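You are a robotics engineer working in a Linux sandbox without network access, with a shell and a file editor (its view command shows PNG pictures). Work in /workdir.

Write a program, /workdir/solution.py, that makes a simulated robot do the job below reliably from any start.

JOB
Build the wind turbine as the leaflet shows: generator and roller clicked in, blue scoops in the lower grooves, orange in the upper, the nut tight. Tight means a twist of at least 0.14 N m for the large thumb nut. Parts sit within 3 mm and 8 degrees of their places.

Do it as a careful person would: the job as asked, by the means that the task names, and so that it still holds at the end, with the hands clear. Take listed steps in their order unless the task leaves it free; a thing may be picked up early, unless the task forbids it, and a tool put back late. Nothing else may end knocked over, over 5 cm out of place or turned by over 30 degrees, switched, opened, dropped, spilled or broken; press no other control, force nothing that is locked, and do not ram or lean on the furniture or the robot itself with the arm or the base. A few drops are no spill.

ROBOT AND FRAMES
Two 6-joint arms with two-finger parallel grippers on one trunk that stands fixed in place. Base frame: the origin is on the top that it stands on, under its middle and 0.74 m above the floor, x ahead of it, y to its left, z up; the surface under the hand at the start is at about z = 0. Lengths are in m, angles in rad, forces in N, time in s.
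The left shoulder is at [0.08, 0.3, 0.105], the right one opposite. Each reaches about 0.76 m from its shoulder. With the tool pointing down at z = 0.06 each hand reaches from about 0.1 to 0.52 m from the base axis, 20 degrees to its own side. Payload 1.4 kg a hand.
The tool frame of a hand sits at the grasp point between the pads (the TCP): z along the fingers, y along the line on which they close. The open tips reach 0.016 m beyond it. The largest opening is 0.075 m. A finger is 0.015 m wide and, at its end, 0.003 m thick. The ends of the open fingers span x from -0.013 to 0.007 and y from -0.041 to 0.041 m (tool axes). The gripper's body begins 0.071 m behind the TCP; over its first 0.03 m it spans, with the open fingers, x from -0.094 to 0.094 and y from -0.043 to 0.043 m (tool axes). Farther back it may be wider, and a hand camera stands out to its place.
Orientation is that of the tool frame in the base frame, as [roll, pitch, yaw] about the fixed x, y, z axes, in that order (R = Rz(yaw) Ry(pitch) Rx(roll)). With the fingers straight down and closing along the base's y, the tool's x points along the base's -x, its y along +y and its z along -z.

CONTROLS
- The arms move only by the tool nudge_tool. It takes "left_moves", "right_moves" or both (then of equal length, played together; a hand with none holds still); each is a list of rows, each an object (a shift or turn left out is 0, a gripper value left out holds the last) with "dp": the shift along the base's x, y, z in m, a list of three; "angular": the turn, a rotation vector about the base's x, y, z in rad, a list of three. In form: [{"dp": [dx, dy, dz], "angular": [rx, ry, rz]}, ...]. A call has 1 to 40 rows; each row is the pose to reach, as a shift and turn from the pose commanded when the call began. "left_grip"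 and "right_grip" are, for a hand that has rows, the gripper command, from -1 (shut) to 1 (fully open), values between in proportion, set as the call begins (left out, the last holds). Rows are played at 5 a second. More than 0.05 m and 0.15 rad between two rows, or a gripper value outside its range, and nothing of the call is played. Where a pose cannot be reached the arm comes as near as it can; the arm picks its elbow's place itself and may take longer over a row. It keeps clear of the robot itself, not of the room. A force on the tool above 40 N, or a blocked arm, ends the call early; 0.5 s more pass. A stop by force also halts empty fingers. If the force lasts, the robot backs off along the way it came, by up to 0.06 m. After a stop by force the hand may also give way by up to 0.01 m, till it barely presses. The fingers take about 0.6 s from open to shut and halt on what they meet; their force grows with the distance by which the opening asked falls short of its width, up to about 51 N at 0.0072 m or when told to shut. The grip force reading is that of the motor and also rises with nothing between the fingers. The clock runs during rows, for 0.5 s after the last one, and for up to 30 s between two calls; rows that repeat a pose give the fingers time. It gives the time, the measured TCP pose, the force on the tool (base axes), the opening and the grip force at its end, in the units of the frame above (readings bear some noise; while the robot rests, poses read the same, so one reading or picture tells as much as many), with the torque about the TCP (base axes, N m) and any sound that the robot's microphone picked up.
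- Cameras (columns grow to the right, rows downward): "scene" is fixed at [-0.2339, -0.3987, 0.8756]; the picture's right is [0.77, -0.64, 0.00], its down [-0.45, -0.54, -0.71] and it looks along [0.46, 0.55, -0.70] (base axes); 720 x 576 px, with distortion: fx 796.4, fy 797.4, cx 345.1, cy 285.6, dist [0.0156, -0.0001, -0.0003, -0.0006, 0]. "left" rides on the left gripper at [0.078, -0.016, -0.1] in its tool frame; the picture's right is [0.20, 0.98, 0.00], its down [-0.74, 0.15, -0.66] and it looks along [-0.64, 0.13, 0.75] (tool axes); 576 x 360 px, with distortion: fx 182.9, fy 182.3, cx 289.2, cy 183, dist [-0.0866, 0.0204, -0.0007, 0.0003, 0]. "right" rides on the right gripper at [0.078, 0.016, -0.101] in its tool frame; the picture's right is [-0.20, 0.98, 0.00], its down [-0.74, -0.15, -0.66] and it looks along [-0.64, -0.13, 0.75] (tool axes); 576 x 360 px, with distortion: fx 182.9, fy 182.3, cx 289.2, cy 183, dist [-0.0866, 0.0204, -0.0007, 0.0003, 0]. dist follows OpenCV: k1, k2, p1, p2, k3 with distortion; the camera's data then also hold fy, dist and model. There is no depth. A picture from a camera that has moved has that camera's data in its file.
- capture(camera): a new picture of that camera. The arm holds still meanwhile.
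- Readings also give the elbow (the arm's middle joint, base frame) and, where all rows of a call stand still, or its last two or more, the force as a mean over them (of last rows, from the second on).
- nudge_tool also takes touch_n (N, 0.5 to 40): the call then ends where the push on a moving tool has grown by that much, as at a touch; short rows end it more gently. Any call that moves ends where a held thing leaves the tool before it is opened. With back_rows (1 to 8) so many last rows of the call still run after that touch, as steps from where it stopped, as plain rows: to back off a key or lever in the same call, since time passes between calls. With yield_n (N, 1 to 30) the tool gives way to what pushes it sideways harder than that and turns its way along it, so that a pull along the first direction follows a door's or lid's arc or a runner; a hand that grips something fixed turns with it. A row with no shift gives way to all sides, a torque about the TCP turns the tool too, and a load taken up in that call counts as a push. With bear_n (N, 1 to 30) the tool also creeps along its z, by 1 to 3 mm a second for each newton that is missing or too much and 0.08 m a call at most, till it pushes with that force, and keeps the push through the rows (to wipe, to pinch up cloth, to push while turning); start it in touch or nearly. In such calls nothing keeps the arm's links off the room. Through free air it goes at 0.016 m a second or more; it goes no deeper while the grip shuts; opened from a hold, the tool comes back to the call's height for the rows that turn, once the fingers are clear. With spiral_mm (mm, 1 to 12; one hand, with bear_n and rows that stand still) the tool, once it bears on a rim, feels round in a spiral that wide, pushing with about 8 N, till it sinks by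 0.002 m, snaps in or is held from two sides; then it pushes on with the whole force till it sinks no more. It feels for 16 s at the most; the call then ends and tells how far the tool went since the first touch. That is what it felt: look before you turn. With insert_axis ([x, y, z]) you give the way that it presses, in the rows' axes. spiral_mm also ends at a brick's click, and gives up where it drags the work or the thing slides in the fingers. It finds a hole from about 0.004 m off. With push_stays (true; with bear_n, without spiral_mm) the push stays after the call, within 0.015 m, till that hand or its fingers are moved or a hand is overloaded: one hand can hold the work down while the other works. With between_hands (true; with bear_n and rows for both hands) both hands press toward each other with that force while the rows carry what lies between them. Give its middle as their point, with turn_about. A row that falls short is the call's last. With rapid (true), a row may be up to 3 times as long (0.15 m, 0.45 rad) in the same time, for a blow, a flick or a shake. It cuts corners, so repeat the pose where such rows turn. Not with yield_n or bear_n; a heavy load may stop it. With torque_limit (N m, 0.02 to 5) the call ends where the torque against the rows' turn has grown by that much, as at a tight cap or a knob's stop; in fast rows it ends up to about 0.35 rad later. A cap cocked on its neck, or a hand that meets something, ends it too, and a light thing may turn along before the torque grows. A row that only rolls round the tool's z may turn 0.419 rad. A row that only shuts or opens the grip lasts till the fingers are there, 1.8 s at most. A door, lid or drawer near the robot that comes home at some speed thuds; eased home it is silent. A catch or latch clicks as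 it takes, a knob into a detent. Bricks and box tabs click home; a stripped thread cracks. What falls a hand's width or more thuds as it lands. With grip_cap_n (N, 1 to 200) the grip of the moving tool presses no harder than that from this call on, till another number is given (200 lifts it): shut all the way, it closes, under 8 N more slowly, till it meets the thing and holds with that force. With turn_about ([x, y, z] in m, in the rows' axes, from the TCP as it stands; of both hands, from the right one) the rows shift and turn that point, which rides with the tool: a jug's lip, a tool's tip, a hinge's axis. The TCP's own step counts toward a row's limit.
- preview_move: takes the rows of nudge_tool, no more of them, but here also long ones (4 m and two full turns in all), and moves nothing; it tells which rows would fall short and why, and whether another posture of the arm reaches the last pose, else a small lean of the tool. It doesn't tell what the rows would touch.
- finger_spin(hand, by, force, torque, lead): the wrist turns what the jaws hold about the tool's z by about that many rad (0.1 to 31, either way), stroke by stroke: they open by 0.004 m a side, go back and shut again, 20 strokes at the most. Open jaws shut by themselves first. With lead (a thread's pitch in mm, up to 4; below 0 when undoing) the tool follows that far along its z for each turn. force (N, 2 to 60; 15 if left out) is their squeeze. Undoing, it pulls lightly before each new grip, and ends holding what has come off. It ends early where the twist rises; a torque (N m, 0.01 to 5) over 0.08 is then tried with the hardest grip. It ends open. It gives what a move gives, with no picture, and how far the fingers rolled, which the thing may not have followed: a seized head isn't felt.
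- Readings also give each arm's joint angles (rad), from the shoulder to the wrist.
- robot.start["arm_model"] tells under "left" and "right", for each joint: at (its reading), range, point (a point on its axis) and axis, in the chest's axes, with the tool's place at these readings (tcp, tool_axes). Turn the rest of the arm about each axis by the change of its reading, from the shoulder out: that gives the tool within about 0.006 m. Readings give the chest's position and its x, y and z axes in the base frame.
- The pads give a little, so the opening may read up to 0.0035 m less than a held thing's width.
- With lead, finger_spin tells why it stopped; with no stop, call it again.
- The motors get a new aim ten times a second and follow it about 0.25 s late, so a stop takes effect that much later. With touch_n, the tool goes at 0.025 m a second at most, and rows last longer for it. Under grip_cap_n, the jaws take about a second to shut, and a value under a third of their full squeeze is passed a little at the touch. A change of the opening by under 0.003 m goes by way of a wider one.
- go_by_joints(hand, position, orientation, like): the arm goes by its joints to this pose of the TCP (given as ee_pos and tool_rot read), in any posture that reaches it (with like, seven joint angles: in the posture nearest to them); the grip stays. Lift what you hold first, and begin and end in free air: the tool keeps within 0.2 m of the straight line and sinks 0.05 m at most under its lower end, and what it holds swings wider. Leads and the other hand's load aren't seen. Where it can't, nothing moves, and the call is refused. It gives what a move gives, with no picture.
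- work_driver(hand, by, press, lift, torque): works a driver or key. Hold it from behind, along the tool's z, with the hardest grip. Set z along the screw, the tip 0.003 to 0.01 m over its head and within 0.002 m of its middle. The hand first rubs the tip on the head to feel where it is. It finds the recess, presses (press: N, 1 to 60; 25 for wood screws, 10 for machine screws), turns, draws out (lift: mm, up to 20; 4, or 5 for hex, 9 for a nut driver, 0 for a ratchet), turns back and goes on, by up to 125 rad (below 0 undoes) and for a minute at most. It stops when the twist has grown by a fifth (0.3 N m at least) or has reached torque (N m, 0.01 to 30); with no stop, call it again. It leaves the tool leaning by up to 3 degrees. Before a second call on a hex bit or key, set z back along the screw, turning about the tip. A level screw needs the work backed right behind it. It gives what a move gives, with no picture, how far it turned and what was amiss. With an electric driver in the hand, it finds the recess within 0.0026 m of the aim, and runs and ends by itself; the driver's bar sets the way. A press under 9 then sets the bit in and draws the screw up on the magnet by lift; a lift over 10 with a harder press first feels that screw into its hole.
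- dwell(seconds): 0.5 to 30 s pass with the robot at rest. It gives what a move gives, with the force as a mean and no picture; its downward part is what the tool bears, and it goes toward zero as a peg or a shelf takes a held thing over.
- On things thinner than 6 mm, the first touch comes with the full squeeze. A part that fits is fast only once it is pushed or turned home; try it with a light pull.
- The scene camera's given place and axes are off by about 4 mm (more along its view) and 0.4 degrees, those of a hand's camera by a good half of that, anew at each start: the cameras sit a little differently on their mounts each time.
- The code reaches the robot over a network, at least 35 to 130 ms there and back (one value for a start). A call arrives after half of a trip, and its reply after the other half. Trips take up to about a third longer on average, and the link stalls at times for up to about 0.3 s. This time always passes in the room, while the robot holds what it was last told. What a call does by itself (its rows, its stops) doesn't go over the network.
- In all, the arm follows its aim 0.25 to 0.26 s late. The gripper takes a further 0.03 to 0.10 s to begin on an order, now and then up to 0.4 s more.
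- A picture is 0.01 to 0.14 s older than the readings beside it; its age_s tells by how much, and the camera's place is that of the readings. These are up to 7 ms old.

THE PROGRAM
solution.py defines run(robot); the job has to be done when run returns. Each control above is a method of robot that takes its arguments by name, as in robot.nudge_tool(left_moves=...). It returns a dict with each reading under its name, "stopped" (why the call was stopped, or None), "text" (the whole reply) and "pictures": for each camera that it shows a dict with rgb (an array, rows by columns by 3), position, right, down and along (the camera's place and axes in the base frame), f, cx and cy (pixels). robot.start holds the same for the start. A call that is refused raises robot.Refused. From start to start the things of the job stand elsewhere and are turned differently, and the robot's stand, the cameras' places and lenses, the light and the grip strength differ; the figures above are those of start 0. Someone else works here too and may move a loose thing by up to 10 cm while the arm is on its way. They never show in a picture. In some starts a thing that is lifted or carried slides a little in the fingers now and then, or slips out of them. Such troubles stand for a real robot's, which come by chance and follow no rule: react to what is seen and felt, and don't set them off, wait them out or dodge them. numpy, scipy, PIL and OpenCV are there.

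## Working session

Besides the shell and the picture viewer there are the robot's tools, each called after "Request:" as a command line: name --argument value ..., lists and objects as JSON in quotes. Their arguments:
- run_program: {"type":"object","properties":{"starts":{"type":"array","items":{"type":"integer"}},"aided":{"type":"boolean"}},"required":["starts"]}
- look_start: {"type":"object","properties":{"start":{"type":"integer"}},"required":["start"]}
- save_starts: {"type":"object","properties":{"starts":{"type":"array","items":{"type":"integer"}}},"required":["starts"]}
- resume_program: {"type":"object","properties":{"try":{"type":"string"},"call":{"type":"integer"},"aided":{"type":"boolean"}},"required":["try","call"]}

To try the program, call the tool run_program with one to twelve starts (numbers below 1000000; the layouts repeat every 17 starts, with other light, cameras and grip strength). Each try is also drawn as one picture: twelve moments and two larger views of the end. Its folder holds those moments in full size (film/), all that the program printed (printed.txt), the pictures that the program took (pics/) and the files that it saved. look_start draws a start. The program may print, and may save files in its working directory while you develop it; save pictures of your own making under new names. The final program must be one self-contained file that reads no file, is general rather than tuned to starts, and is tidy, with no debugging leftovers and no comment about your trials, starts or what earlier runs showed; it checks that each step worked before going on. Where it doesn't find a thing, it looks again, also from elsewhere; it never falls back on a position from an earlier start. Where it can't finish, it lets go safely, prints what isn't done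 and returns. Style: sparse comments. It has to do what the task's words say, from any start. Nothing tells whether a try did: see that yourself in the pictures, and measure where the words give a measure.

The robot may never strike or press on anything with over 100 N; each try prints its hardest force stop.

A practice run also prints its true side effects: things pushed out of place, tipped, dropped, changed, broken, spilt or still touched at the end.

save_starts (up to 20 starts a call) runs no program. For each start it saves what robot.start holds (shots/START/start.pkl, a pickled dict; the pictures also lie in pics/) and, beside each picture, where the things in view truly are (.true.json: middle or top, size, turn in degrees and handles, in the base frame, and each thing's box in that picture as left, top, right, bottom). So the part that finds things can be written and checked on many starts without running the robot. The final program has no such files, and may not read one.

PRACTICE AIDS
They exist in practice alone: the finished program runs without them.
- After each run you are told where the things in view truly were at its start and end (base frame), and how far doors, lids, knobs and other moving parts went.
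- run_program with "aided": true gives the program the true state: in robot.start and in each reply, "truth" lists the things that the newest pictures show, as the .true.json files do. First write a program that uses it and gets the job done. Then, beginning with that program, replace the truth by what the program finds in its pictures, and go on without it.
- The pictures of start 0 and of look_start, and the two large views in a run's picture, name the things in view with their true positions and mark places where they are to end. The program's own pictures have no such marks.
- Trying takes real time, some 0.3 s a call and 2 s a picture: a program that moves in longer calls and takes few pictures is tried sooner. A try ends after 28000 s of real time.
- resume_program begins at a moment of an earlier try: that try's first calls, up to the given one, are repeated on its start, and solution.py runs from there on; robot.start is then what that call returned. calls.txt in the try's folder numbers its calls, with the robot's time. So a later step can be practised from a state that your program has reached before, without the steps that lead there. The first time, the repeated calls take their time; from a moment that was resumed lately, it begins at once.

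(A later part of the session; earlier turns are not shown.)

```bash
cd /workdir && cat dev/i_job.py dev/x_dev.py
```

```text
from h_plan import *


# ---------------------------------------------------------- handling parts

PINCH = np.array([0, 0, 0.012])
WIDE = (10, 5, 3, 2)


def pivoting(lever):
    """Maps the shift and turn of a pivot to those of a frame to which the lever leads from it."""
    A = np.eye(6)
    A[:3, 3:] = np.cross(np.eye(3), lever).T
    return A


def grip_doubt(part, across, down, pitch):
    """Covariance of a held part that may shift along the pads (mm) and swing between them (degrees)."""
    sway = 8 if part.kind in SCOOPS else 1.2
    axes = np.array([np.cross((0, 1, 0), part.state.R[:, 2]), (0, 1, 0), part.state.R[:, 2]]).T
    A = pivoting(part.state.p - PINCH) @ np.kron(np.eye(2), axes)
    A = A * np.r_[np.array([across, 0.2 + sway / 5, down]) * MM, np.array([sway, pitch, sway + 3]) * DEG]
    return A @ A.T


def notice_slide(arm, view):
    """Moves the held part in the hand if its edges show much better somewhere else."""
    part, before, cov = arm.held, arm.held.state, grip_doubt(arm.held, 2, 4, 5)

    def refit(drop, cov, reaches):
        part.state = before.shifted(-drop * arm.tool.world.R[2])
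        outlines = Belief().assume(part, cov).fit(arm.cell.sightings([view], [part]), reaches)
        return sum(o.evidence for o in outlines), agrees(outlines, part, 0.6), part.state

    least = refit(0, cov / 400, (2,))[0]
    evidence, fits, state = max((refit(drop * MM, cov, (5, 3, 2)) for drop in (0, 3, 6)), key=lambda result: result[0])
    part.state = before
    if fits and evidence > 1.3 * least + 1:
        debug('slid', round(least, 1), round(evidence, 1), arm.tool.world.R @ state.minus(before)[:3] / MM, state.minus(before)[3:] / DEG)
        part.state = state
        arm.cell.belief.loosen(part, cov)


def observe(arm, reaches=(5, 3, 2), scene=False):
    """Looks with the hand's camera, and with the scene's if asked; gives the things that are not where expected."""
    views = [arm.cell.view(arm)] + ([arm.cell.view()] if scene else [])
    if arm.held:
        notice_slide(arm, views[0])
    return arm.cell.look(*views, reaches=reaches)


def take_over(arm, part, grasp):
    """The pads centre the part and line it up with themselves; along them it stays where it stood."""
    cell = arm.cell
    A = pivoting(grasp.inv().p - PINCH)
    keep = A @ np.diag([1, 0, 1, 0, 1, 0]) @ np.linalg.inv(A)
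    cell.belief.attach(part, arm.tool, keep)
    part.state = grasp.inv().plus(keep @ part.state.minus(grasp.inv()))
    cell.belief.loosen(part, grip_doubt(part, 2, 1.5, 2) if part.kind in SCOOPS else grip_doubt(part, 0.8, 0.8, 1.5))
    cell.loose.remove(part)
    arm.held, arm.held_gap = part, arm.gap


def pick(arm, part, grasp):
    cell, hold, planned = arm.cell, HOLDS[part.kind], part.world
    hover = (planned @ grasp).raised(hover_height(part.kind))
    arm.travel(hover, open_gap(part.kind))
    cell.belief.loosen(part, doubt(3, 0, 0, 15))
    observe(arm, WIDE, scene=True)
    moved = part.world.minus(planned)
    if part not in cell.loose or norm(moved[:3]) > 8 * MM or abs(moved[5]) > 12 * DEG:
        raise Setback(f'the {part.kind} is not where it was')
    arm.slide((part.world @ grasp).raised(4 * MM), 0.025)
    if part not in observe(arm):
        arm.slide(part.world @ grasp, 0.01)
        arm.play([arm.aim] * 6, 0, grip_cap_n=hold.squeeze)
        debug('closed', (arm.tool.world.inv() @ part.world).minus(grasp.inv())[:3] / MM, 'gap', round(arm.gap / MM, 1))
    if not max(hold.width - 3.5, 1.3) < arm.gap / MM < hold.width + 4.5:
        arm.grip(open_gap(part.kind))
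        arm.slide(hover, 0.04)
        raise Setback(f'the fingers missed the {part.kind}')
    take_over(arm, part, grasp)
    arm.slide(arm.tool.world.raised(0.02), 0.04)
    observe(arm, WIDE)


def set_down(arm, poses=None):
    cell, part = arm.cell, arm.held
    poses = poses or standing(part.kind, free_spots(cell, part.kind, part))
    costs, turn = table_efforts(arm, part, poses, [part.state.inv()])
    if np.isinf(costs.min(initial=np.inf)):
        raise Setback(f'there is no room to put down the {part.kind}')
    pose = poses[costs.argmin()] @ turns(part.kind)[turn[costs.argmin(), 0]]
    arm.travel(pose.raised(0.02) @ part.state.inv())
    observe(arm, scene=True)
    arm.slide(pose.raised(3 * MM) @ part.state.inv(), 0.02)
    arm.slide(pose.raised(-1.5 * MM) @ part.state.inv(), 0.01)
    part.state, part.parent, arm.held = upright(part.world.p * (1, 1, 0), part.world.yaw), None, None
    cell.loose.append(part)
    cell.belief.assume(part, doubt(3, yaw=10))
    arm.grip(open_gap(part.kind))
    arm.slide(arm.tool.world.raised(hover_height(part.kind) + 0.01), 0.03)
    observe(arm)


def fetch(cell, kind, holds, own_costs, fitting_costs):
    """Gets a part of this kind into the building hand, held so that it can be fitted."""
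    builder, helper = cell.arms
    for _ in range(3):
        cell.search(kind)
        plan = plan_fetch(cell, kind, holds, own_costs, fitting_costs)
        debug('plan', kind, round(plan.cost, 1), plan.arm.hand, (plan.part.world.p[:2] / MM).round(), 'tilt', round(np.arccos(-plan.grasp.R[2, 2]) / DEG), 'arc', round(heading(plan.grasp((0.004, 0, 0.016))) / DEG), 'spot', plan.spot and (plan.spot.p / MM).round())
        cell.make_way_for(plan.arm)
        if plan.arm is helper and helper.surveys < 2:
            cell.survey(helper, lambda: helper.surveys >= 2)
            continue
        pick(plan.arm, plan.part, plan.grasp)
        if plan.spot is None:
            return
        set_down(plan.arm, [plan.spot])
    raise Setback(f'the {kind} could not be brought within reach')


# ---------------------------------------------------------------- building

SHAFT_TOP, THREAD_TOP, PITCH = 0.195, 0.192, 0.00125
# The leaflet's steps: kind, and the height on the shaft (mm) and turn (degrees) of those that go on it.
LEAFLET = (('generator',), ('roller',), ('bearing', 37), ('wheel', 45), ('plate', 58), *[('blue',)] * 3,
           ('plate', 114, 60), *[('orange',)] * 3, ('disc', 170), ('nut', 184))
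CLICKERS, SLIDERS = ('generator', 'roller'), ('bearing', 'wheel')


class Step:
    """Fits one part."""

    def __init__(self, cell, kind, height=None, yaw=0):
        self.cell, self.arm, self.kind, self.seat = cell, cell.arms[0], kind, None
        if kind in SCOOPS:
            plate = [part for part in cell.fitted if part.kind == 'plate'][-1]
            grooves, self.depth = [Node(turn @ GROOVE, plate) for turn in turns('plate')], GROOVE_DEPTH
            self.seats = [groove for groove in grooves if all(norm(groove.world.p - part.world.p) > 0.01 for part in cell.fitted)]
            return
        if kind == 'generator':
            parent, pose, self.depth = cell.base, Pose((0.035, 0, 0.016)), 5 * MM
        elif kind == 'roller':
            parent, pose, self.depth = cell.fitted[0], Pose((0, 0, 0.026)), 9 * MM
        else:
            parent, pose, self.depth = cell.base, upright(height * MM * UP, yaw * DEG), SHAFT_TOP - height * MM
        self.seats = [Node(pose @ turn, parent) for turn in turns(kind)]

    def efforts(self, holds, slack=0.5):
        """The effort of fitting with each grasp (rows) at each seat (columns)."""
        rises = (self.depth - 0.07 if self.kind in SLIDERS else 0, self.depth + 0.012)
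        poses = [seat.world @ grasp for grasp in holds for seat in self.seats]
        return effort(self.arm, poses, rises, self.cell.obstacles(), release_gap(self.kind), slack).reshape(len(holds), -1)

    def over(self, height):
        """The tool's pose that holds the part this high over its seat."""
        return self.seat.world.raised(height) @ self.arm.held.state.inv()

    def offset(self):
        return self.arm.held.world.p - self.seat.world.p

    def choose_seat(self):
        (costs,) = self.efforts([self.arm.held.state.inv()])
        if np.isinf(costs.min()):
            set_down(self.arm)
            raise Setback(f'the {self.kind} sat badly in the fingers')
        self.seat = self.seats[sweep(costs)[0] if self.kind == 'nut' else costs.argmin()]

    def approach(self):
        arm, scoop = self.arm, self.kind in SCOOPS
        aside = unit((self.seat.world.p - self.cell.base.world.p) * (1, 1, 0)) * (0.012 if scoop else 0)
        arm.travel(self.over(self.depth + 0.012).shifted(aside))
        if scoop:
            self.cell.belief.loosen(self.seat.parent, doubt(0.1, 0, 0, 3))
        if arm.held in observe(arm, (8, 4, 2), scene=True):
            debug('held part is odd')
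        arm.slide(self.over(self.depth + 6 * MM), 0.025)

    def enter(self):
        """Brings the part past the rim of its seat, feeling round if it comes down on it."""
        arm, depth = self.arm, self.depth
        goal = THREAD_TOP - self.seat.world.p[2] - MM if self.kind == 'nut' else max(depth - 8 * MM, -1.5 * MM)
        for shift in polar(np.arange(9) * 2.4, np.maximum(np.arange(9) - 2, 0) ** 0.5 * 0.6 * MM):
            arm.slide(self.over(depth + 3 * MM).shifted(shift), 0.01)
            observe(arm)
            for height in np.array([2.6, 2.2, 1.8]) * MM:
                if norm((self.offset() - shift)[:2]) > 0.6 * MM:
                    arm.slide(self.over(depth + height).shifted(shift), 0.01)
            note(self, 'lined')
            arm.slide(self.over(goal).shifted(shift), 0.008)
            observe(arm)
            note(self, 'entered')
            if self.offset()[2] < depth - 0.4 * (depth - goal):
                return
            arm.slide(arm.tool.world.raised(7 * MM), 0.02)
        set_down(arm)
        raise Setback(f'the {self.kind} did not go in')

    def lower(self):
        """Down the shaft as far as the hand can go."""
        arm = self.arm
        heights = np.linspace(self.depth - 8 * MM, -1.5 * MM, 60)
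        free = arm.clearance([arm.tool.angles_for(self.over(h)) for h in heights], self.cell.obstacles(arm))
        lowest = heights[max(np.sum(np.minimum.accumulate(free) > min(4 * MM, 0.8 * free[0])) - 1, 0)]
        arm.slide(self.over(lowest + 4 * MM), 0.04)
        arm.slide(self.over(lowest), 0.01)
        note(self, 'lowered')

    def click_in(self):
        cell, arm = self.cell, self.arm
        wanted, start = CLICKERS.index(self.kind) + 1, arm.aim
        for _ in range(3):
            for push in np.arange(2, 13, 2) * MM:
                if cell.clicks >= wanted or arm.force[2] > 26:
                    break
                arm.play(arm.ramp(start.raised(-push), 0.01) + [start.raised(-push)])
            note(self, 'pressed')
            arm.play([arm.aim] + arm.ramp(start, 0.02) + [start], release_gap(self.kind))
            if cell.clicks >= wanted:
                return
            arm.grip(0, HOLDS[self.kind].squeeze)
        arm.slide(arm.tool.world.raised(self.depth + 0.01), 0.01)
        raise Setback(f'the {self.kind} did not click')

    def leave(self, height=0.0):
        """Counts the held part as fitted, this high over its seat, and opens the fingers."""
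        part, self.arm.held = self.arm.held, None
        part.state, part.parent = self.seat.state.raised(height), self.seat.parent
        self.cell.fitted.append(part)
        self.cell.belief.assume(part, doubt(0.4, 1.5, 2, 5) if part.kind in SCOOPS else doubt(0.2, 1.5, 0.3, 5))
        self.arm.grip(release_gap(self.kind))
        return part

    def stroke(self, nut, grasp):
        """Aims that turn the nut clockwise as far as the arm can follow."""
        seats = [self.seats[i] for i in sweep(self.efforts([grasp])[0])]
        yaws = np.unwrap([seat.world.yaw for seat in seats])
        axis = np.r_[self.seat.world.p[:2], nut.world.p[2] - MM]
        return [self.arm.aim_for(upright(axis, yaw) @ grasp) for yaw in np.arange(yaws[0], yaws[-1] - 0.05, -0.13)]

    def screw_on(self):
        cell, arm = self.cell, self.arm
        arm.play(self.stroke(arm.held, arm.held.state.inv()))
        idle = [arm.torque[2]]
        nut, grasp = self.leave(self.offset()[2]), grasp_pose(2 * MM * UP, 0, 35 * DEG)
        firm = False
        for count in range(70):
            aims = self.stroke(nut, grasp)
            arm.play([arm.aim] * 2 + arm.ramp(min(aims, key=lambda aim: norm(aim.minus(arm.aim))), 0.05), 0.042)
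            arm.play([aim for aim in aims[::-1] if aim.minus(arm.aim)[5] > 0] + aims[:1])
            if firm or count % 5 == 0:
                cell.belief.loosen(nut, doubt(0, 1, 0, 0))
                if nut in observe(arm):
                    break
                note(self, 'stroke')
            arm.grip(0, 40 if firm else 25)
            if firm and self.tighten(aims, np.median(idle)):
                return nut
            stopped = firm or arm.play(aims, torque_limit=0.15)['stopped']
            firm = bool(stopped) or arm.torque[2] > np.median(idle) + 0.12
            idle.append(arm.torque[2])
            nut.state = nut.state.raised(-PITCH * 0.13 * (len(aims) - 1) / (2 * np.pi))
        cell.fitted.remove(nut)
        arm.grip(0.042)
        arm.slide(arm.tool.world.raised(0.03), 0.03)
        raise Setback('the nut did not get tight')

    def tighten(self, aims, idle):
        """Turns on in small steps till the twist, less the joints' own friction, is well over what is asked."""
        for before, after in zip(aims, aims[1:]):
            for share in (1 / 3, 2 / 3, 1):
                if self.arm.play([before.plus(share * after.minus(before))])['stopped']:
                    return False
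                debug('twist', self.arm.torque[2], idle)
                if self.arm.torque[2] > idle + 0.33:
                    return True
        return False

    def check(self, part):
        arm = self.arm
        arm.slide(arm.tool.world.raised(hover_height(self.kind)), 0.03)
        odd = observe(arm, scene=True)
        off = part.state.minus(self.seat.state)
        debug('let go', part.kind, part in odd, off / np.repeat([MM, DEG], 3))
        if part in odd or norm(off[:3]) > 2.5 * MM or norm(off[3:]) > 7 * DEG:
            debug('CHECK FAILED')

    def run(self):
        if not self.arm.held:
            own_costs, holds = zip(*grasps(self.kind))
            fetch(self.cell, self.kind, holds, np.array(own_costs), self.efforts(holds, 1.5).min(1))
        self.choose_seat()
        self.approach()
        self.enter()
        if self.kind == 'nut':
            part = self.screw_on()
            self.arm.grip(0.042)
        else:
            if self.kind in CLICKERS:
                self.click_in()
            elif self.kind not in SCOOPS:
                self.lower()
            part = self.leave()
        self.check(part)


def sweep(costs):
    """The numbers of the easy turns next to the easiest, in clockwise order."""
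    easy, first, last = costs < costs.min() + 1.5, costs.argmin(), costs.argmin()
    while easy[(first + 1) % len(costs)] and first - last < 5:
        first += 1
    while easy[last - 1] and first - last < 10:
        last -= 1
    return np.arange(first, last - 1, -1) % len(costs)


def persist(cell, action, tries=6):
    for left in reversed(range(tries)):
        try:
            if cell.arms[1].held:
                set_down(cell.arms[1])
            return action()
        except (Setback, cell.robot.Refused) as trouble:
            if not left:
                raise
            print(f'Trying again: {trouble}.')


def withdraw(cell):
    for arm in cell.arms:
        try:
            if arm.held:
                set_down(arm)
            cell.park(arm)
        except (Setback, cell.robot.Refused) as trouble:
            print(f'The {arm.hand} arm stays where it is: {trouble}.')


def run(robot):
    cell, done = Cell(robot), 0
    try:
        persist(cell, cell.explore, 2)
        for step in LEAFLET:
            persist(cell, Step(cell, *step).run)
            done += 1
    except (Setback, robot.Refused) as trouble:
        print(f'Stopped: {trouble}. Not fitted:', ', '.join(step[0] for step in LEAFLET[done:]))
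    withdraw(cell)
import os
os.environ['OPENBLAS_NUM_THREADS']='1'
from x_util import *
import g_cell
from g_cell import *
LOG=[1]
class Tap:
    def __init__(s,robot,n=0): s.r=robot;s.start=robot.start;s.Refused=robot.Refused;s.n=n;s.t=robot.start.get('time',0);s.truth=robot.start.get('truth') or [];s.last=robot.start;LOG[0] and pickle.dump((n,robot.start),open('start.pkl','wb'))
    def __getattr__(s,name):
        if name.startswith('_') or name=='r': raise AttributeError(name)
        def call(**k):
            s.n+=1;r=getattr(s.r,name)(**k);s.t=r.get('time',s.t)
            if name=='capture': s.truth=(s.truth if s.prev=='capture' else [])+(r.get('truth') or [])
            else: s.last=r;s.truth=r.get('truth') or s.truth
            s.prev=name
            if LOG[0]:
                with open('log.pkl','ab') as f: pickle.dump((s.n,name,k,dict(r,pictures={c:{a:b for a,b in p.items() if a!='rgb'} for c,p in (r.get('pictures') or {}).items()})),f)
            extra=[l for l in r['text'].split('\n') if l and not l.startswith(('stops so far','time','left_','right_','chest','left joints','right joints'))] if name!='capture' else [l for l in r['text'].split('\n') if l.startswith('heard')]
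            if extra: print(f'  [{s.n} t{s.t}]',' | '.join(extra)[:300])
            return r
        return call
    prev=''
def err(cell,t):
    c=[x for x in cell.robot.truth if KIND.get(x['name'])==t.kind]
    if not c: return None
    mid=t.world((.009*(t.kind in SCOOPS),0,t.shape.height/2))
    x=min(c,key=lambda x:norm(mid-x['centre']))
    if norm(mid-x['centre'])>.03 and len(c)<KIT[t.kind]: return None
    e=list(((mid-x['centre'])*1000).round(1))
    if t.kind in('plate',)+SCOOPS: e.append(round(wrap(t.world.yaw-true_pose(x).yaw,2*np.pi/(3 if t.kind=='plate' else 1))/DEG,1))
    return '('+' '.join(f'{v:g}' for v in e)+(f' tilt {x["tilt"]}/{t.world.lean/DEG:.1f}' if x['tilt'] or t.world.lean>.01 else '')+')'
_update=Cell.update
VERBOSE=[0]
def update(self,views,reaches=(5,3,2)):
    t0=time.time();o,odd=_update(self,views,reaches);r=self.robot
    for v in views: cv2.imwrite(f'v{r.n:04d}_{"s" if v.node is self.scene_camera else "h"}.jpg',overlay(v,o,2)[...,::-1] if v.node is self.scene_camera else overlay(v,o,2)[::-1,::-1,::-1])
    if odd or VERBOSE[0]: print(f'  [{r.n} t{r.t}] look',matched(o),f'{time.time()-t0:.1f}s','ODD' if odd else '',*[f'{t.kind}{err(self,t)}' for t in odd])
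    return o,odd
Cell.update=update
_add=Cell.add_loose
def add_loose(self,part,view):
    _add(self,part,view);print(f'  [{self.robot.n}] found',part.kind,(part.world.p[:2]*1000).round(),err(self,part))
Cell.add_loose=add_loose
def save(job,tag):
    cell=getattr(job,'cell',job);r=cell.robot;cell.robot=None
    pickle.dump((job,r.n),open(f'state_{tag}.pkl','wb'));cell.robot=r;print(f'SAVED {tag} at call {r.n} t{r.t}')
def load(robot,path):
    job,n=pickle.load(open('/workdir/runs/'+path+'.pkl','rb'));cell=getattr(job,'cell',job);cell.robot=Tap(robot,n)
    SHAPES['other kit']=cell.bounds[1].shape
    for t in cell.things()+cell.fixtures+cell.bounds: t.shape=SHAPES[t.kind]
    return job
def report(cell): print('errors',*[f'{t.kind}{err(cell,t)}' for t in cell.things()[1:]])
from i_job import *
def truth_of(cell,t):
    c=[x for x in cell.robot.truth if KIND.get(x['name'])==t.kind]
    mid=t.world((.009*(t.kind in SCOOPS),0,t.shape.height/2))
    return min(c,key=lambda x:norm(mid-x['centre'])) if c else None
def f1(v): return ' '.join(f'{x:.1f}'.replace('.0','') for x in v)
def gauge(cell):
    if not hasattr(cell,'true_shaft'):
        e=[t.world((.009*(t.kind in SCOOPS),0,t.shape.height/2))-x['centre'] for t in cell.loose for x in [truth_of(cell,t)] if x]
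        e=[v for v in e if norm(v)<.02]
        if len(e)<3: return np.zeros(3)
        cell.true_shaft=np.r_[np.round((cell.base.world.p-np.median(e,0)-(.045,.025,0))[:2]/.05)*.05+(.045,.025),0]
    return cell.base.world.p-cell.true_shaft
def tell(cell,t,tag=''):
    x=truth_of(cell,t);b=gauge(cell);mid=t.world((.009*(t.kind in SCOOPS),0,t.shape.height/2))
    print(f'[{cell.robot.n}]',tag,t.kind,'est',f1((t.world.p-cell.base.world.p)*1000),'lean',f1(t.world.R[:2,2]/DEG),*(('| err',f1((mid-b-x['centre'])*1e3),'| z',f1(np.array(x['foot_top_z'])*1000),'yaw',x['yaw'],'tilt',x['tilt']) if x else ()))
def note(self,tag):
    cell=self.cell;a=cell.arms[0];part=a.held or cell.fitted[-1]
    x=truth_of(cell,part);b=gauge(cell);mid=part.world((.009*(part.kind in SCOOPS),0,part.shape.height/2))
    print(f'[{cell.robot.n}]',part.kind,tag,'off',f1((part.world.p-self.seat.world.p)*1e3),*(('| err',f1((mid-b-x['centre'])*1e3),'| foot',round(x['foot_top_z'][0]*1e3),'tilt',x['tilt'],f'({part.world.lean/DEG:.1f})') if x else ()),'| F',f1(a.force))
import i_job,h_plan,f_arm,e_find
for m in (i_job,h_plan,g_cell,f_arm,e_find): m.debug=print;m.note=note
def devrun(robot,state=None,upto=14):
    t0=time.time()
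    if state: cell=load(robot,state)
    else:
        cell=Cell(Tap(robot));persist(cell,cell.explore,2);gauge(cell);save(cell,'s0')
    try:
        for k,step in list(enumerate(LEAFLET))[len(cell.fitted):upto]:
            persist(cell,Step(cell,*step).run);tell(cell,cell.fitted[-1],'done');save(cell,f's{k+1}')
    except (Setback,robot.Refused) as e: print('STOPPED',e);save(cell,'end')
    withdraw(cell);print('real',round(time.time()-t0),'clicks',cell.clicks)
AIDED=[1]

class Replay:
    class Refused(Exception): pass
    def __init__(s,run,after=0):
        import glob
        s.dir='/workdir/runs/'+run;LOG[0]=0;s.log=[];f=open(s.dir+'/log.pkl','rb');s.start=pickle.load(open(s.dir+'/start.pkl','rb'))[1]
        pics=(sorted((p for p in glob.glob(s.dir+'/pics/*.png') if '/000_' not in p),key=lambda p:int(p.split('/')[-1].split('_')[0])))
        while f.peek(1):
            n,name,k,r=pickle.load(f)
            s.log.append((n,name,k,r))
        for n,_,_,r in s.log[::-1]:
            for c,p in r['pictures'].items():
                if pics: p['file']=pics.pop();assert c in p['file'],(n,c,p['file'])
        s.by={e[0]:e for e in s.log};s.n=max(after,s.log[0][0]-1)
    def get(s,n):
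        r=s.by[n][3]
        return dict(r,pictures={c:dict(p,rgb=cv2.imread(p['file'])[...,::-1]) for c,p in r['pictures'].items()})
    def __getattr__(s,name):
        if name.startswith('_'): raise AttributeError(name)
        def call(**k):
            s.n+=1
            if s.n not in s.by or s.by[s.n][1]!=name: raise EOFError(f'replay ends at {s.n} {name}')
            return s.get(s.n)
        return call
```

Request:
run_program --starts '[1,2,3,4]' --aided true

```text
start 1: the program ran to its end; ended at 1390 s after 786 calls; force stops 0; side effects: none; picture: runs/029_start1/film.png
truly, at the start (base frame, m): ball bearing middle [0.272, 0.067, 0.004], turned -53.0 degrees; drive wheel middle [0.157, 0.029, 0.007], turned -38.0 degrees; rotor plate middle [0.414, 0.321, 0.028], turned -73.0 degrees; blue scoop middle [0.185, -0.063, 0.026], turned 15.0 degrees; blue scoop middle [0.37, -0.075, 0.026], turned 123.0 degrees; blue scoop middle [0.264, 0.256, 0.026], turned -3.0 degrees; rotor plate middle [0.457, 0.149, 0.028], turned -160.0 degrees; orange scoop middle [0.273, 0.338, 0.026], turned -44.0 degrees; orange scoop middle [0.212, -0.116, 0.026], turned 49.0 degrees; orange scoop middle [0.442, -0.079, 0.026], turned 136.0 degrees; rotor disc middle [0.208, 0.442, 0.007], turned 156.0 degrees; generator middle [0.132, -0.116, 0.018], turned -60.0 degrees; drive roller middle [0.391, 0.009, 0.006], turned -84.0 degrees; large thumb nut middle [0.453, -0.003, 0.008], turned -56.0 degrees; axle keeper middle [0.395, -0.32, 0.005], turned -90.0 degrees; axle keeper middle [0.395, -0.26, 0.005], turned -90.0 degrees
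truly, at the end (base frame, m): rotor plate middle [0.345, 0.175, 0.086], turned -92.0 degrees; blue scoop middle [0.314, 0.184, 0.087], turned 146.0 degrees; blue scoop middle [0.353, 0.145, 0.087], turned -90.0 degrees; rotor plate middle [0.345, 0.175, 0.142], turned -150.0 degrees; orange scoop middle [0.323, 0.152, 0.143], turned -150.0 degrees; rotor disc middle [0.345, 0.175, 0.177], turned 71.0 degrees; generator middle [0.345, 0.14, 0.034], turned -48.0 degrees; large thumb nut middle [0.345, 0.175, 0.2], turned -89.0 degrees; wheel axle middle [0.285, -0.31, 0.022], turned -90.0 degrees; buggy chassis middle [0.455, -0.51, 0.028], turned -90.0 degrees; axle keeper middle [0.395, -0.32, 0.005], turned -90.0 degrees; wheel axle middle [0.285, -0.23, 0.022], turned -90.0 degrees; roof panel middle [0.485, -0.688, 0.014], turned -90.0 degrees; axle keeper middle [0.395, -0.26, 0.005], turned -90.0 degrees; twin cell holder middle [0.49, -0.31, 0.009], turned -90.0 degrees; bumper middle [0.395, -0.205, 0.007], turned -90.0 degrees
erator(3.8 5.2 0.8) roller(4 5 0.1) plate(3 5.4 -0.6 0.5)
  [446 t667.8] look (251, 271) 1.2s ODD blue(3.2 5.5 0.3 -0.2)
[446] nut lined off 0.2 0.4 13.6 | err 1.2 1.4 1.1 | foot 195 tilt 5 (0.2) | F 3.7 -1.7 4.6
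  [448 t670.8] look (238, 267) 1.1s ODD blue(3.2 5.5 0.3 -0.2)
[448] nut entered off 1.5 0.9 9.3 | err 1.4 0.9 -0.2 | foot 191 tilt 5 (0.7) | F 0.9 1.4 4.1
  [453 t682.4] look (201, 218) 1.1s ODD blue(3.2 5.5 0.3 -0.2) nut(3.6 5.6 1)
Trying again: the nut did not get tight.
  [460 t693.7] look (192, 246) 1.5s ODD plate(3.1 5.2 -0.6 0.4)
  [463 t700.0] look (258, 366) 1.2s ODD orange(2.4 6.3 0.4 0.5)
  [504 t808.9] look (82, 97) 0.9s ODD generator(3.2 5.1 0.7)
  [513 t822.3] look (208, 247) 0.6s ODD blue(1.7 5.1 0.1 -0.5)
  [522 t837.8] look (407, 507) 0.9s ODD blue(1.5 5.1 0.1 -0.5)
  [528 t847.2] look (243, 312) 0.9s ODD orange(2.2 4.9 0.5 -2.2)
Trying again: no nut is in sight.
  [543 t870.5] look (199, 243) 1.2s ODD plate(1.1 4.4 -0.6 0.1)
  [546 t876.5] look (261, 366) 1.2s ODD orange(0.4 5.6 0.4 0.3)
  [577 t961.0] look (13, 17) 0.5s ODD plate(0.9 4.5 -0.6 0.1)
  [587 t983.9] look (128, 148) 1.2s ODD generator(1.7 4.5 0.7)
  [596 t997.4] look (168, 204) 1.0s ODD blue(1.2 5.1 0.1 -0.3)
  [599 t1003.0] look (214, 293) 0.9s ODD generator(1.7 4.5 0.7) orange(1.3 5.3 0.6 1.4)
  [605 t1013.3] look (415, 505) 1.4s ODD blue(1.1 5.1 0.1 -0.3)
Trying again: no nut is in sight.
  [629 t1052.8] look (248, 371) 1.0s ODD orange(0.3 5.7 0.5 0.3)
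  [644 t1097.0] look (0, 0) 0.3s ODD baseNone
  [660 t1135.2] look (15, 16) 0.3s ODD plate(0.8 4.5 -0.6 -0)
  [679 t1170.9] look (168, 209) 1.1s ODD blue(1.1 5.1 0.1 -0.1)
  [682 t1176.6] look (214, 298) 1.3s ODD generator(1.6 4.5 0.6 tilt 0/0.7)
  [685 t1182.2] look (164, 206) 1.5s ODD generator(1.6 4.4 0.6 tilt 0/0.7)
  [688 t1188.7] look (413, 507) 0.8s ODD blue(1 5.1 0.1 -0.1)
  [700 t1208.4] look (335, 408) 0.8s ODD generator(1.6 4.5 0.6 tilt 0/0.7)
Trying again: no nut is in sight.
  [712 t1228.5] look (258, 370) 0.8s ODD orange(0.2 5.7 0.5 0.3)
  [742 t1308.8] look (13, 16) 0.3s ODD plate(0.7 4.4 -0.6 -0.2)
  [761 t1344.1] look (159, 191) 1.0s ODD generator(1.7 4.4 0.6 tilt 0/0.8)
  [764 t1349.6] look (204, 309) 1.1s ODD orange(1 5.5 0.6 3.3)
  [767 t1354.5] look (161, 209) 1.2s ODD generator(1.7 4.4 0.6 tilt 0/0.8)
  [770 t1360.7] look (405, 504) 1.3s ODD blue(1 5 0.1 0)
  [776 t1371.2] look (239, 318) 1.4s ODD orange(1 5.5 0.6 3.5)
STOPPED no nut is in sight
SAVED end at call 785 t1385.3
real 1419 clicks 2

start 2: the program ran to its end; ended at 936 s after 555 calls; force stops 0; side effects: none; picture: runs/029_start2/film.png
truly, at the start (base frame, m): ball bearing middle [0.453, 0.048, 0.004], turned -138.0 degrees; drive wheel middle [0.301, 0.447, 0.007], turned 47.0 degrees; rotor plate middle [0.43, 0.562, 0.028], turned 43.0 degrees; blue scoop middle [0.215, 0.33, 0.026], turned -89.0 degrees; blue scoop middle [0.299, 0.136, 0.026], turned -77.0 degrees; blue scoop middle [0.243, 0.107, 0.026], turned 19.0 degrees; rotor plate middle [0.447, 0.313, 0.028], turned 71.0 degrees; orange scoop middle [0.186, 0.186, 0.026], turned -130.0 degrees; orange scoop middle [0.356, 0.008, 0.026], turned 7.0 degrees; orange scoop middle [0.225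, -0.073, 0.026], turned -73.0 degrees; rotor disc middle [0.148, 0.512, 0.007], turned -154.0 degrees; generator middle [0.386, 0.423, 0.018], turned 70.0 degrees; drive roller middle [0.235, 0.19, 0.006], turned -129.0 degrees; large thumb nut middle [0.392, 0.088, 0.008], turned -149.0 degrees; axle keeper middle [0.395, -0.22, 0.005], turned -90.0 degrees; buggy chassis middle [0.455, -0.41, 0.028], turned -90.0 degrees
truly, at the end (base frame, m): rotor plate middle [0.345, 0.275, 0.086], turned 30.0 degrees; blue scoop middle [0.315, 0.281, 0.087], turned 149.0 degrees; rotor plate middle [0.345, 0.275, 0.142], turned 88.0 degrees; orange scoop middle [0.323, 0.252, 0.143], turned -152.0 degrees; rotor disc middle [0.345, 0.275, 0.177], turned 133.0 degrees; large thumb nut middle [0.345, 0.275, 0.192], turned -76.0 degrees; buggy chassis middle [0.455, -0.41, 0.028], turned -90.0 degrees; roof panel middle [0.485, -0.588, 0.014], turned -90.0 degrees; wheel axle middle [0.285, -0.21, 0.022], turned -90.0 degrees; axle keeper middle [0.395, -0.22, 0.005], turned -90.0 degrees
33] gap 3.8
slid 4.1 12.5 [ 0.78 -1.62  1.37] [-0.49 -0.84 -3.13]
[392] orange lined off 0 -0.2 9 | err -1.1 0.8 0.7 | foot 124 tilt 1 (0.7) | F 3.8 1.3 1.7
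[394] orange entered off 0.4 0 0.7 | err -0.9 1 1.3 | foot 116 tilt 0 (0.9) | F 2.9 0.9 8.9
let go orange False [-0.01 -0.04  0.63  1.08 -0.57 -0.04]
[398] done orange est 25.5 -15.9 117.2 lean 0.5 -0.4 | err -0.6 0.6 0.2 | z 117 169 yaw -31.0 tilt 0
SAVED s12 at call 398 t576.8
plan disc 2.5 left [149. 511.] tilt 22 arc 156 spot None
closed [-0.79 -0.08 -0.48] gap 18.7
[414] disc lined off -0.4 0 27.1 | err -0.5 0.1 0.2 | foot 196 tilt 1 (0.2) | F 4.3 -1.8 3.3
[416] disc entered off -0.2 0.7 16.3 | err -0.2 -0.2 0.3 | foot 185 tilt 1 (0.0) | F 5.2 -1.1 4.3
[418] disc lowered off -0.5 -0.6 -0.5 | err -0.5 -0.6 -0.5 | foot 169 tilt 1 (0.1) | F 4.8 -0.4 4.6
  [422 t613.7] look (379, 409) 1.8s ODD orange(1.4 -0.3 -0.3 0.2)
let go disc False [ 0.11 -0.08 -0.94  0.43  0.1   0.  ]
[422] done disc est -0.1 -0.1 169.1 lean -0.4 -0.1 | err -0.2 -0.1 -0.9 | z 170 184 yaw 133.0 tilt 0
SAVED s13 at call 422 t613.7
plan nut 1.7 left [393.  87.] tilt 25 arc 60 spot None
closed [ 0.11  1.2  -1.29] gap 29.0
slid 2.1 5.8 [ 1.25 -0.68  1.24] [ 0.14  3.23 -0.06]
[441] nut lined off 1.1 0.9 13.3 | err 2 2.9 -0.2 | foot 196 tilt 4 (0.1) | F 3.6 -2.2 4.2
slid 1.3 4.0 [-0.16 -0.05 -0.38] [ 0.37  3.37 -0.14]
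[443] nut entered off 1.9 2.2 7.9 | err 2.1 2.6 -0.6 | foot 192 tilt 0 (3.1) | F 3.6 0.9 3.8
[448] nut stroke off 0 0 8.2 | err -0.1 0.1 0.7 | foot 192 tilt 0 (0.1) | F -2.3 1.8 -3.8
[469] nut stroke off -0 0 6.3 | err -0.1 0.1 -0.2 | foot 190 tilt 0 (0.1) | F -3.6 2.5 -3.9
[490] nut stroke off 0 0 4.8 | err -0.1 0.1 0.3 | foot 189 tilt 0 (0.1) | F -3.5 2.7 -3.8
[511] nut stroke off 0 0 2.9 | err -0.1 0.1 0.4 | foot 187 tilt 0 (0.2) | F -4.3 3.2 -4.3
[532] nut stroke off -0 0 1.3 | err -0.1 0 -0.2 | foot 185 tilt 0 (0.2) | F -3.5 3.6 -4.3
  [538 t915.0] stopped in row 10 (left hand): the torque grew by the amount asked; the commanded pose is now the measured one
  [541 t919.0] look (238, 262) 1.3s ODD orange(0.5 -0.2 -0.5 -0.8 tilt 0/1.6)
[541] nut stroke off 0 0 1 | err -0.1 0.1 0.5 | foot 185 tilt 0 (0.2) | F -1.9 1.9 -4
twist 0.27 0.09
twist 0.31 0.09
twist 0.27 0.09
twist 0.31 0.09
twist 0.35 0.09
twist 0.28 0.09
twist 0.55 0.09
let go nut False [ 0.    0.02  1.03  0.18 -0.13  0.  ]
[553] done nut est -0.1 0 185 lean -0.2 0.1 | err -0.1 0 0.5 | z 185 200 yaw -76.0 tilt 0
SAVED s14 at call 553 t930.3
real 894 clicks 2

start 3: the program ran to its end; ended at 1441 s after 876 calls; force stops 0; side effects: none; picture: runs/029_start3/film.png
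truly, at the start (base frame, m): ball bearing middle [0.404, -0.166, 0.004], turned -41.0 degrees; drive wheel middle [0.229, 0.172, 0.007], turned 137.0 degrees; rotor plate middle [0.365, 0.173, 0.028], turned 131.0 degrees; blue scoop middle [0.087, 0.132, 0.026], turned 87.0 degrees; blue scoop middle [0.163, -0.138, 0.026], turned 25.0 degrees; blue scoop middle [0.256, -0.133, 0.026], turned -145.0 degrees; rotor plate middle [0.429, 0.001, 0.028], turned 94.0 degrees; orange scoop middle [0.375, -0.102, 0.026], turned -122.0 degrees; orange scoop middle [0.094, -0.032, 0.026], turned -33.0 degrees; orange scoop middle [0.38, -0.264, 0.026], turned -168.0 degrees; rotor disc middle [0.247, 0.341, 0.007], turned 22.0 degrees; generator middle [0.484, -0.263, 0.018], turned 86.0 degrees; drive roller middle [0.155, -0.065, 0.006], turned 120.0 degrees; large thumb nut middle [0.32, -0.121, 0.008], turned 35.0 degrees; solar battery middle [0.421, -0.368, 0.011], turned 90.0 degrees; bumper middle [0.345, -0.355, 0.007], turned -90.0 degrees
truly, at the end (base frame, m): rotor plate middle [0.295, 0.025, 0.086], turned 149.0 degrees; blue scoop middle [0.303, -0.005, 0.087], turned -91.0 degrees; blue scoop middle [0.265, 0.034, 0.087], turned 149.0 degrees; rotor plate middle [0.295, 0.025, 0.142], turned 91.0 degrees; orange scoop middle [0.274, 0.002, 0.143], turned -148.0 degrees; orange scoop middle [0.285, 0.056, 0.143], turned 89.0 degrees; rotor disc middle [0.295, 0.025, 0.177], turned -75.0 degrees; generator middle [0.295, -0.01, 0.034], turned -155.0 degrees; large thumb nut middle [0.295, 0.025, 0.192], turned 70.0 degrees; wheel axle middle [0.235, -0.46, 0.022], turned -90.0 degrees; wheel axle middle [0.235, -0.38, 0.022], turned -90.0 degrees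; axle keeper middle [0.345, -0.47, 0.005], turned -90.0 degrees; bumper middle [0.345, -0.355, 0.007], turned -90.0 degrees; buggy chassis middle [0.405, -0.66, 0.028], turned -90.0 degrees; twin cell holder middle [0.44, -0.46, 0.009], turned -90.0 degrees; solar battery middle [0.421, -0.368, 0.011], turned 90.0 degrees
-0.4 | foot 197 tilt 5 (1.5) | F -1.1 -0.8 13.7
[719] nut lined off 0.3 -0.5 14.3 | err 3.3 0.6 -0.2 | foot 197 tilt 4 (0.6) | F 0.7 -1.1 1.3
[721] nut entered off 1 -0.9 13.2 | err 3.9 0.3 -0.4 | foot 197 tilt 5 (1.6) | F -1.9 -0.6 14.6
[726] nut lined off -0.4 -0.3 13.8 | err 3.6 0.8 -0.7 | foot 197 tilt 4 (0.2) | F -3.6 4.3 -3
[728] nut entered off 0 -0.5 13.2 | err 4 0.7 -0.3 | foot 197 tilt 4 (1.5) | F -0.4 -2 12.9
[734] nut lined off -0.2 0.7 13.5 | err 3.9 -0.2 -1 | foot 197 tilt 3 (0.1) | F -2.9 0.3 6.2
[736] nut entered off 0.2 0.7 13.2 | err 4.2 -0.1 -0.3 | foot 197 tilt 4 (1.0) | F 0.7 -0.8 12.3
[742] nut lined off -0.5 0.8 13.4 | err 3.6 -0.1 -0.1 | foot 197 tilt 3 (0.4) | F 0.5 -2.2 12.1
[744] nut entered off 0.1 0.9 13.2 | err 4.1 0.1 -0.3 | foot 197 tilt 4 (1.3) | F -0.2 -1.6 13.4
[750] nut lined off 0 -1.1 14.3 | err 4.1 1.1 -0.2 | foot 197 tilt 3 (0.3) | F 0.8 -3.5 5.7
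[752] nut entered off 0.6 -1.3 13.3 | err 3.6 -0.1 -1.2 | foot 197 tilt 4 (1.4) | F -3.8 1.6 9.6
[755] nut lined off -0.2 1.3 13.5 | err 3.8 0.4 0 | foot 197 tilt 3 (0.3) | F -3.4 2.6 2.7
[757] nut entered off 0 1.2 13.3 | err 4 0.4 -0.2 | foot 197 tilt 4 (1.3) | F 0 -0.9 12.9
[760] nut lined off -0.7 -1.1 14.4 | err 3.4 0 -0.1 | foot 197 tilt 3 (0.1) | F 0.5 0.1 2.1
[762] nut entered off 0.1 -1.3 13.6 | err 4 -0.1 0.1 | foot 197 tilt 4 (1.3) | F 0.3 -1.2 13.2
[768] nut lined off 2.1 0.1 14.1 | err 3.1 0.2 0.6 | foot 196 tilt 3 (0.4) | F 2.7 -3.4 -0.8
[770] nut entered off 3.4 0.1 8.6 | err 3.3 0.3 0.1 | foot 192 tilt 0 (1.1) | F 2.3 -3.5 4.1
[775] nut stroke off 0 -0 10.4 | err 0.1 0.1 2.9 | foot 192 tilt 0 (0.0) | F -1.6 6.5 -5.3
[796] nut stroke off 0 -0 8.7 | err 0.1 0 2.2 | foot 190 tilt 0 (0.0) | F -1.3 5.3 -4.8
[817] nut stroke off 0 -0 7 | err 0.1 0.1 2.5 | foot 188 tilt 0 (0.0) | F -1.5 6.2 -3.7
[838] nut stroke off 0 -0.1 5.4 | err 0.1 0 2.9 | foot 187 tilt 0 (0.0) | F -2.2 7.1 -5.5
[859] nut stroke off 0 -0 3.2 | err 0.1 0.1 2.7 | foot 185 tilt 0 (0.0) | F -1.3 4.8 -5.3
  [861 t1419.1] stopped in row 5 (left hand): the torque grew by the amount asked; the commanded pose is now the measured one
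[864] nut stroke off 0 -0 3.3 | err 0.1 0.1 2.8 | foot 185 tilt 0 (0.0) | F -0.4 5.1 -3.4
twist 0.29 0.09
twist 0.31 0.09
twist 0.3 0.09
twist 0.28 0.09
twist 0.52 0.09
let go nut False [ 0.02  0.01  3.31  0.06 -0.03  0.  ]
CHECK FAILED
[874] done nut est 0.1 0.1 187.3 lean -0 0.1 | err 0.1 0.1 2.8 | z 185 200 yaw 70.0 tilt 0
SAVED s14 at call 874 t1433.0
real 1453 clicks 2

start 4: the program ran to its end; ended at 908 s after 608 calls; force stops 0; side effects: none; picture: runs/029_start4/film.png
truly, at the start (base frame, m): ball bearing middle [0.192, -0.059, 0.004], turned 53.0 degrees; drive wheel middle [0.185, 0.156, 0.007], turned 130.0 degrees; rotor plate middle [0.409, 0.326, 0.028], turned -81.0 degrees; blue scoop middle [0.337, -0.17, 0.026], turned -66.0 degrees; blue scoop middle [0.412, -0.088, 0.026], turned -44.0 degrees; blue scoop middle [0.252, -0.058, 0.026], turned -81.0 degrees; rotor plate middle [0.412, 0.022, 0.028], turned 92.0 degrees; orange scoop middle [0.556, -0.204, 0.026], turned -41.0 degrees; orange scoop middle [0.162, 0.019, 0.026], turned -74.0 degrees; orange scoop middle [0.18, -0.229, 0.026], turned 62.0 degrees; rotor disc middle [0.249, 0.373, 0.007], turned -26.0 degrees; generator middle [0.274, 0.251, 0.018], turned 140.0 degrees; drive roller middle [0.05, -0.064, 0.006], turned 10.0 degrees; large thumb nut middle [0.368, 0.153, 0.008], turned -60.0 degrees; solar battery middle [0.421, -0.318, 0.011], turned 90.0 degrees; bumper middle [0.345, -0.305, 0.007], turned -90.0 degrees
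truly, at the end (base frame, m): rotor plate middle [0.295, 0.075, 0.086], turned -90.0 degrees; blue scoop middle [0.494, 0.421, 0.026], turned 63.0 degrees; blue scoop middle [0.412, -0.088, 0.026], turned -44.0 degrees; blue scoop middle [0.304, 0.046, 0.087], turned -89.0 degrees; rotor plate middle [0.412, 0.022, 0.028], turned 92.0 degrees; orange scoop middle [0.556, -0.204, 0.026], turned -41.0 degrees; orange scoop middle [0.162, 0.019, 0.026], turned -74.0 degrees; orange scoop middle [0.18, -0.229, 0.026], turned 62.0 degrees; rotor disc middle [0.249, 0.373, 0.007], turned -26.0 degrees; large thumb nut middle [0.368, 0.153, 0.008], turned -60.0 degrees; wheel axle middle [0.235, -0.41, 0.022], turned -90.0 degrees; wheel axle middle [0.235, -0.33, 0.022], turned -90.0 degrees; axle keeper middle [0.345, -0.42, 0.005], turned -90.0 degrees; axle keeper middle [0.345, -0.36, 0.005], turned -90.0 degrees; buggy chassis middle [0.405, -0.61, 0.028], turned -90.0 degrees; bumper middle [0.345, -0.305, 0.007], turned -90.0 degrees

  [455 t709.0] look (985, 1157) 1.4s ODD disc(3.1 2.4 0)
[461] plate lined off 3.5 -2.4 139.6 | err 0.5 -0.4 -0.4 | foot 198 tilt 1 (0.1) | F 2.7 -2.5 5.1
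[463] plate entered off 10.6 -7.8 139.3 | err 0.6 -1 -0.7 | foot 197 tilt 1 (2.7) | F -0.3 0.7 11.5
slid 22.0 30.4 [-0.97  0.37 -0.31] [1.58 1.1  1.82]
[466] plate lined off 0.3 -0.3 139.3 | err 0.5 -0.1 -0.7 | foot 193 tilt 4 (2.9) | F 2.6 -3.4 4.5
[468] plate entered off 0.9 -0.3 129 | err 0.3 -0.6 -1 | foot 185 tilt 2 (0.9) | F 3.8 -3.3 4.2
[470] plate lowered off 0.7 -0.5 96.2 | err 0.8 -0.6 -0.8 | foot 153 tilt 1 (0.4) | F 2.4 -3.1 4.2
let go plate False [ 0.21 -0.1  -0.87  0.23  0.16  0.51]
[474] done plate est -0.1 -0.2 57.1 lean -0.2 -0.1 | err -0.2 -0.3 -0.8 | z 58 114 yaw -90.0 tilt 0
SAVED s5 at call 474 t735.1
plan blue 3.3 left [245. -58.] tilt 7 arc 16 spot None
  [478] found disc [252. 375.] (3.3 2.3 0)
closed [-0.12 -1.38  0.42] gap 4.4
slid 6.1 12.7 [ 0.09 -1.38 -0.76] [ 1.89  1.02 -2.49]
[493] blue lined off 0.6 -0.6 9.4 | err 0.6 -1.4 -2.3 | foot 72 tilt 1 (0.6) | F 1.1 -1.7 2.4
[495] blue entered off -0.2 -0.5 -1.3 | err -0.1 -2.3 -2.2 | foot 61 tilt 1 (0.5) | F 6.4 -4.9 3.5
let go blue False [-0.05  0.02 -0.   -0.22  0.4  -0.  ]
[499] done blue est 0.3 -29.9 60.1 lean -0.2 0.3 | err 0.2 -0.6 -0.9 | z 61 113 yaw -89.0 tilt 0
SAVED s6 at call 499 t768.8
plan blue 4.7 left [ 330. -173.] tilt 52 arc -56 spot None
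closed [ 3.95 -2.82  1.11] gap 4.4
Trying again: the blue sat badly in the fingers.
plan blue 4.3 left [507. 421.] tilt 52 arc -56 spot None
closed [-0.49  0.44 -0.9 ] gap 4.8
slid 8.6 18.0 [ 1.47 -0.22  1.21] [ 1.2  -1.62 -2.76]
Trying again: the blue sat badly in the fingers.
plan blue 4.3 left [507. 420.] tilt 52 arc -56 spot None
closed [-0.49 -0.57 -0.43] gap 4.8
slid 8.2 18.8 [0.58 0.32 0.74] [ 1.07 -0.53 -1.97]
Trying again: the blue sat badly in the fingers.
plan blue 4.3 left [508. 420.] tilt 52 arc -56 spot None
closed [-0.11  0.62 -0.18] gap 4.1
slid 11.2 18.1 [ 0.65 -0.06  0.07] [ 1.82 -0.73 -1.57]
Trying again: the blue sat badly in the fingers.
plan blue 4.4 left [508. 420.] tilt 52 arc -56 spot None
closed [-0.73  0.2  -0.33] gap 4.4
slid 9.5 18.7 [ 0.69 -1.12  0.94] [ 2.81 -0.47 -2.63]
Trying again: the blue sat badly in the fingers.
plan blue 4.4 left [506. 420.] tilt 52 arc -56 spot None
closed [-0.09  0.18 -0.84] gap 4.4
slid 6.1 18.6 [1.12 0.83 0.95] [ 1.68 -1.09 -1.04]
STOPPED the blue sat badly in the fingers
SAVED end at call 607 t904.2
real 882 clicks 2
```

```bash
nproc; ls /workdir/runs | tail -6; df -h /workdir | tail -1
```

```text
2
027_start1
028_start0
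029_start1
029_start2
029_start3
029_start4
/dev/vda        252G  3.0G   79G   4% /
```

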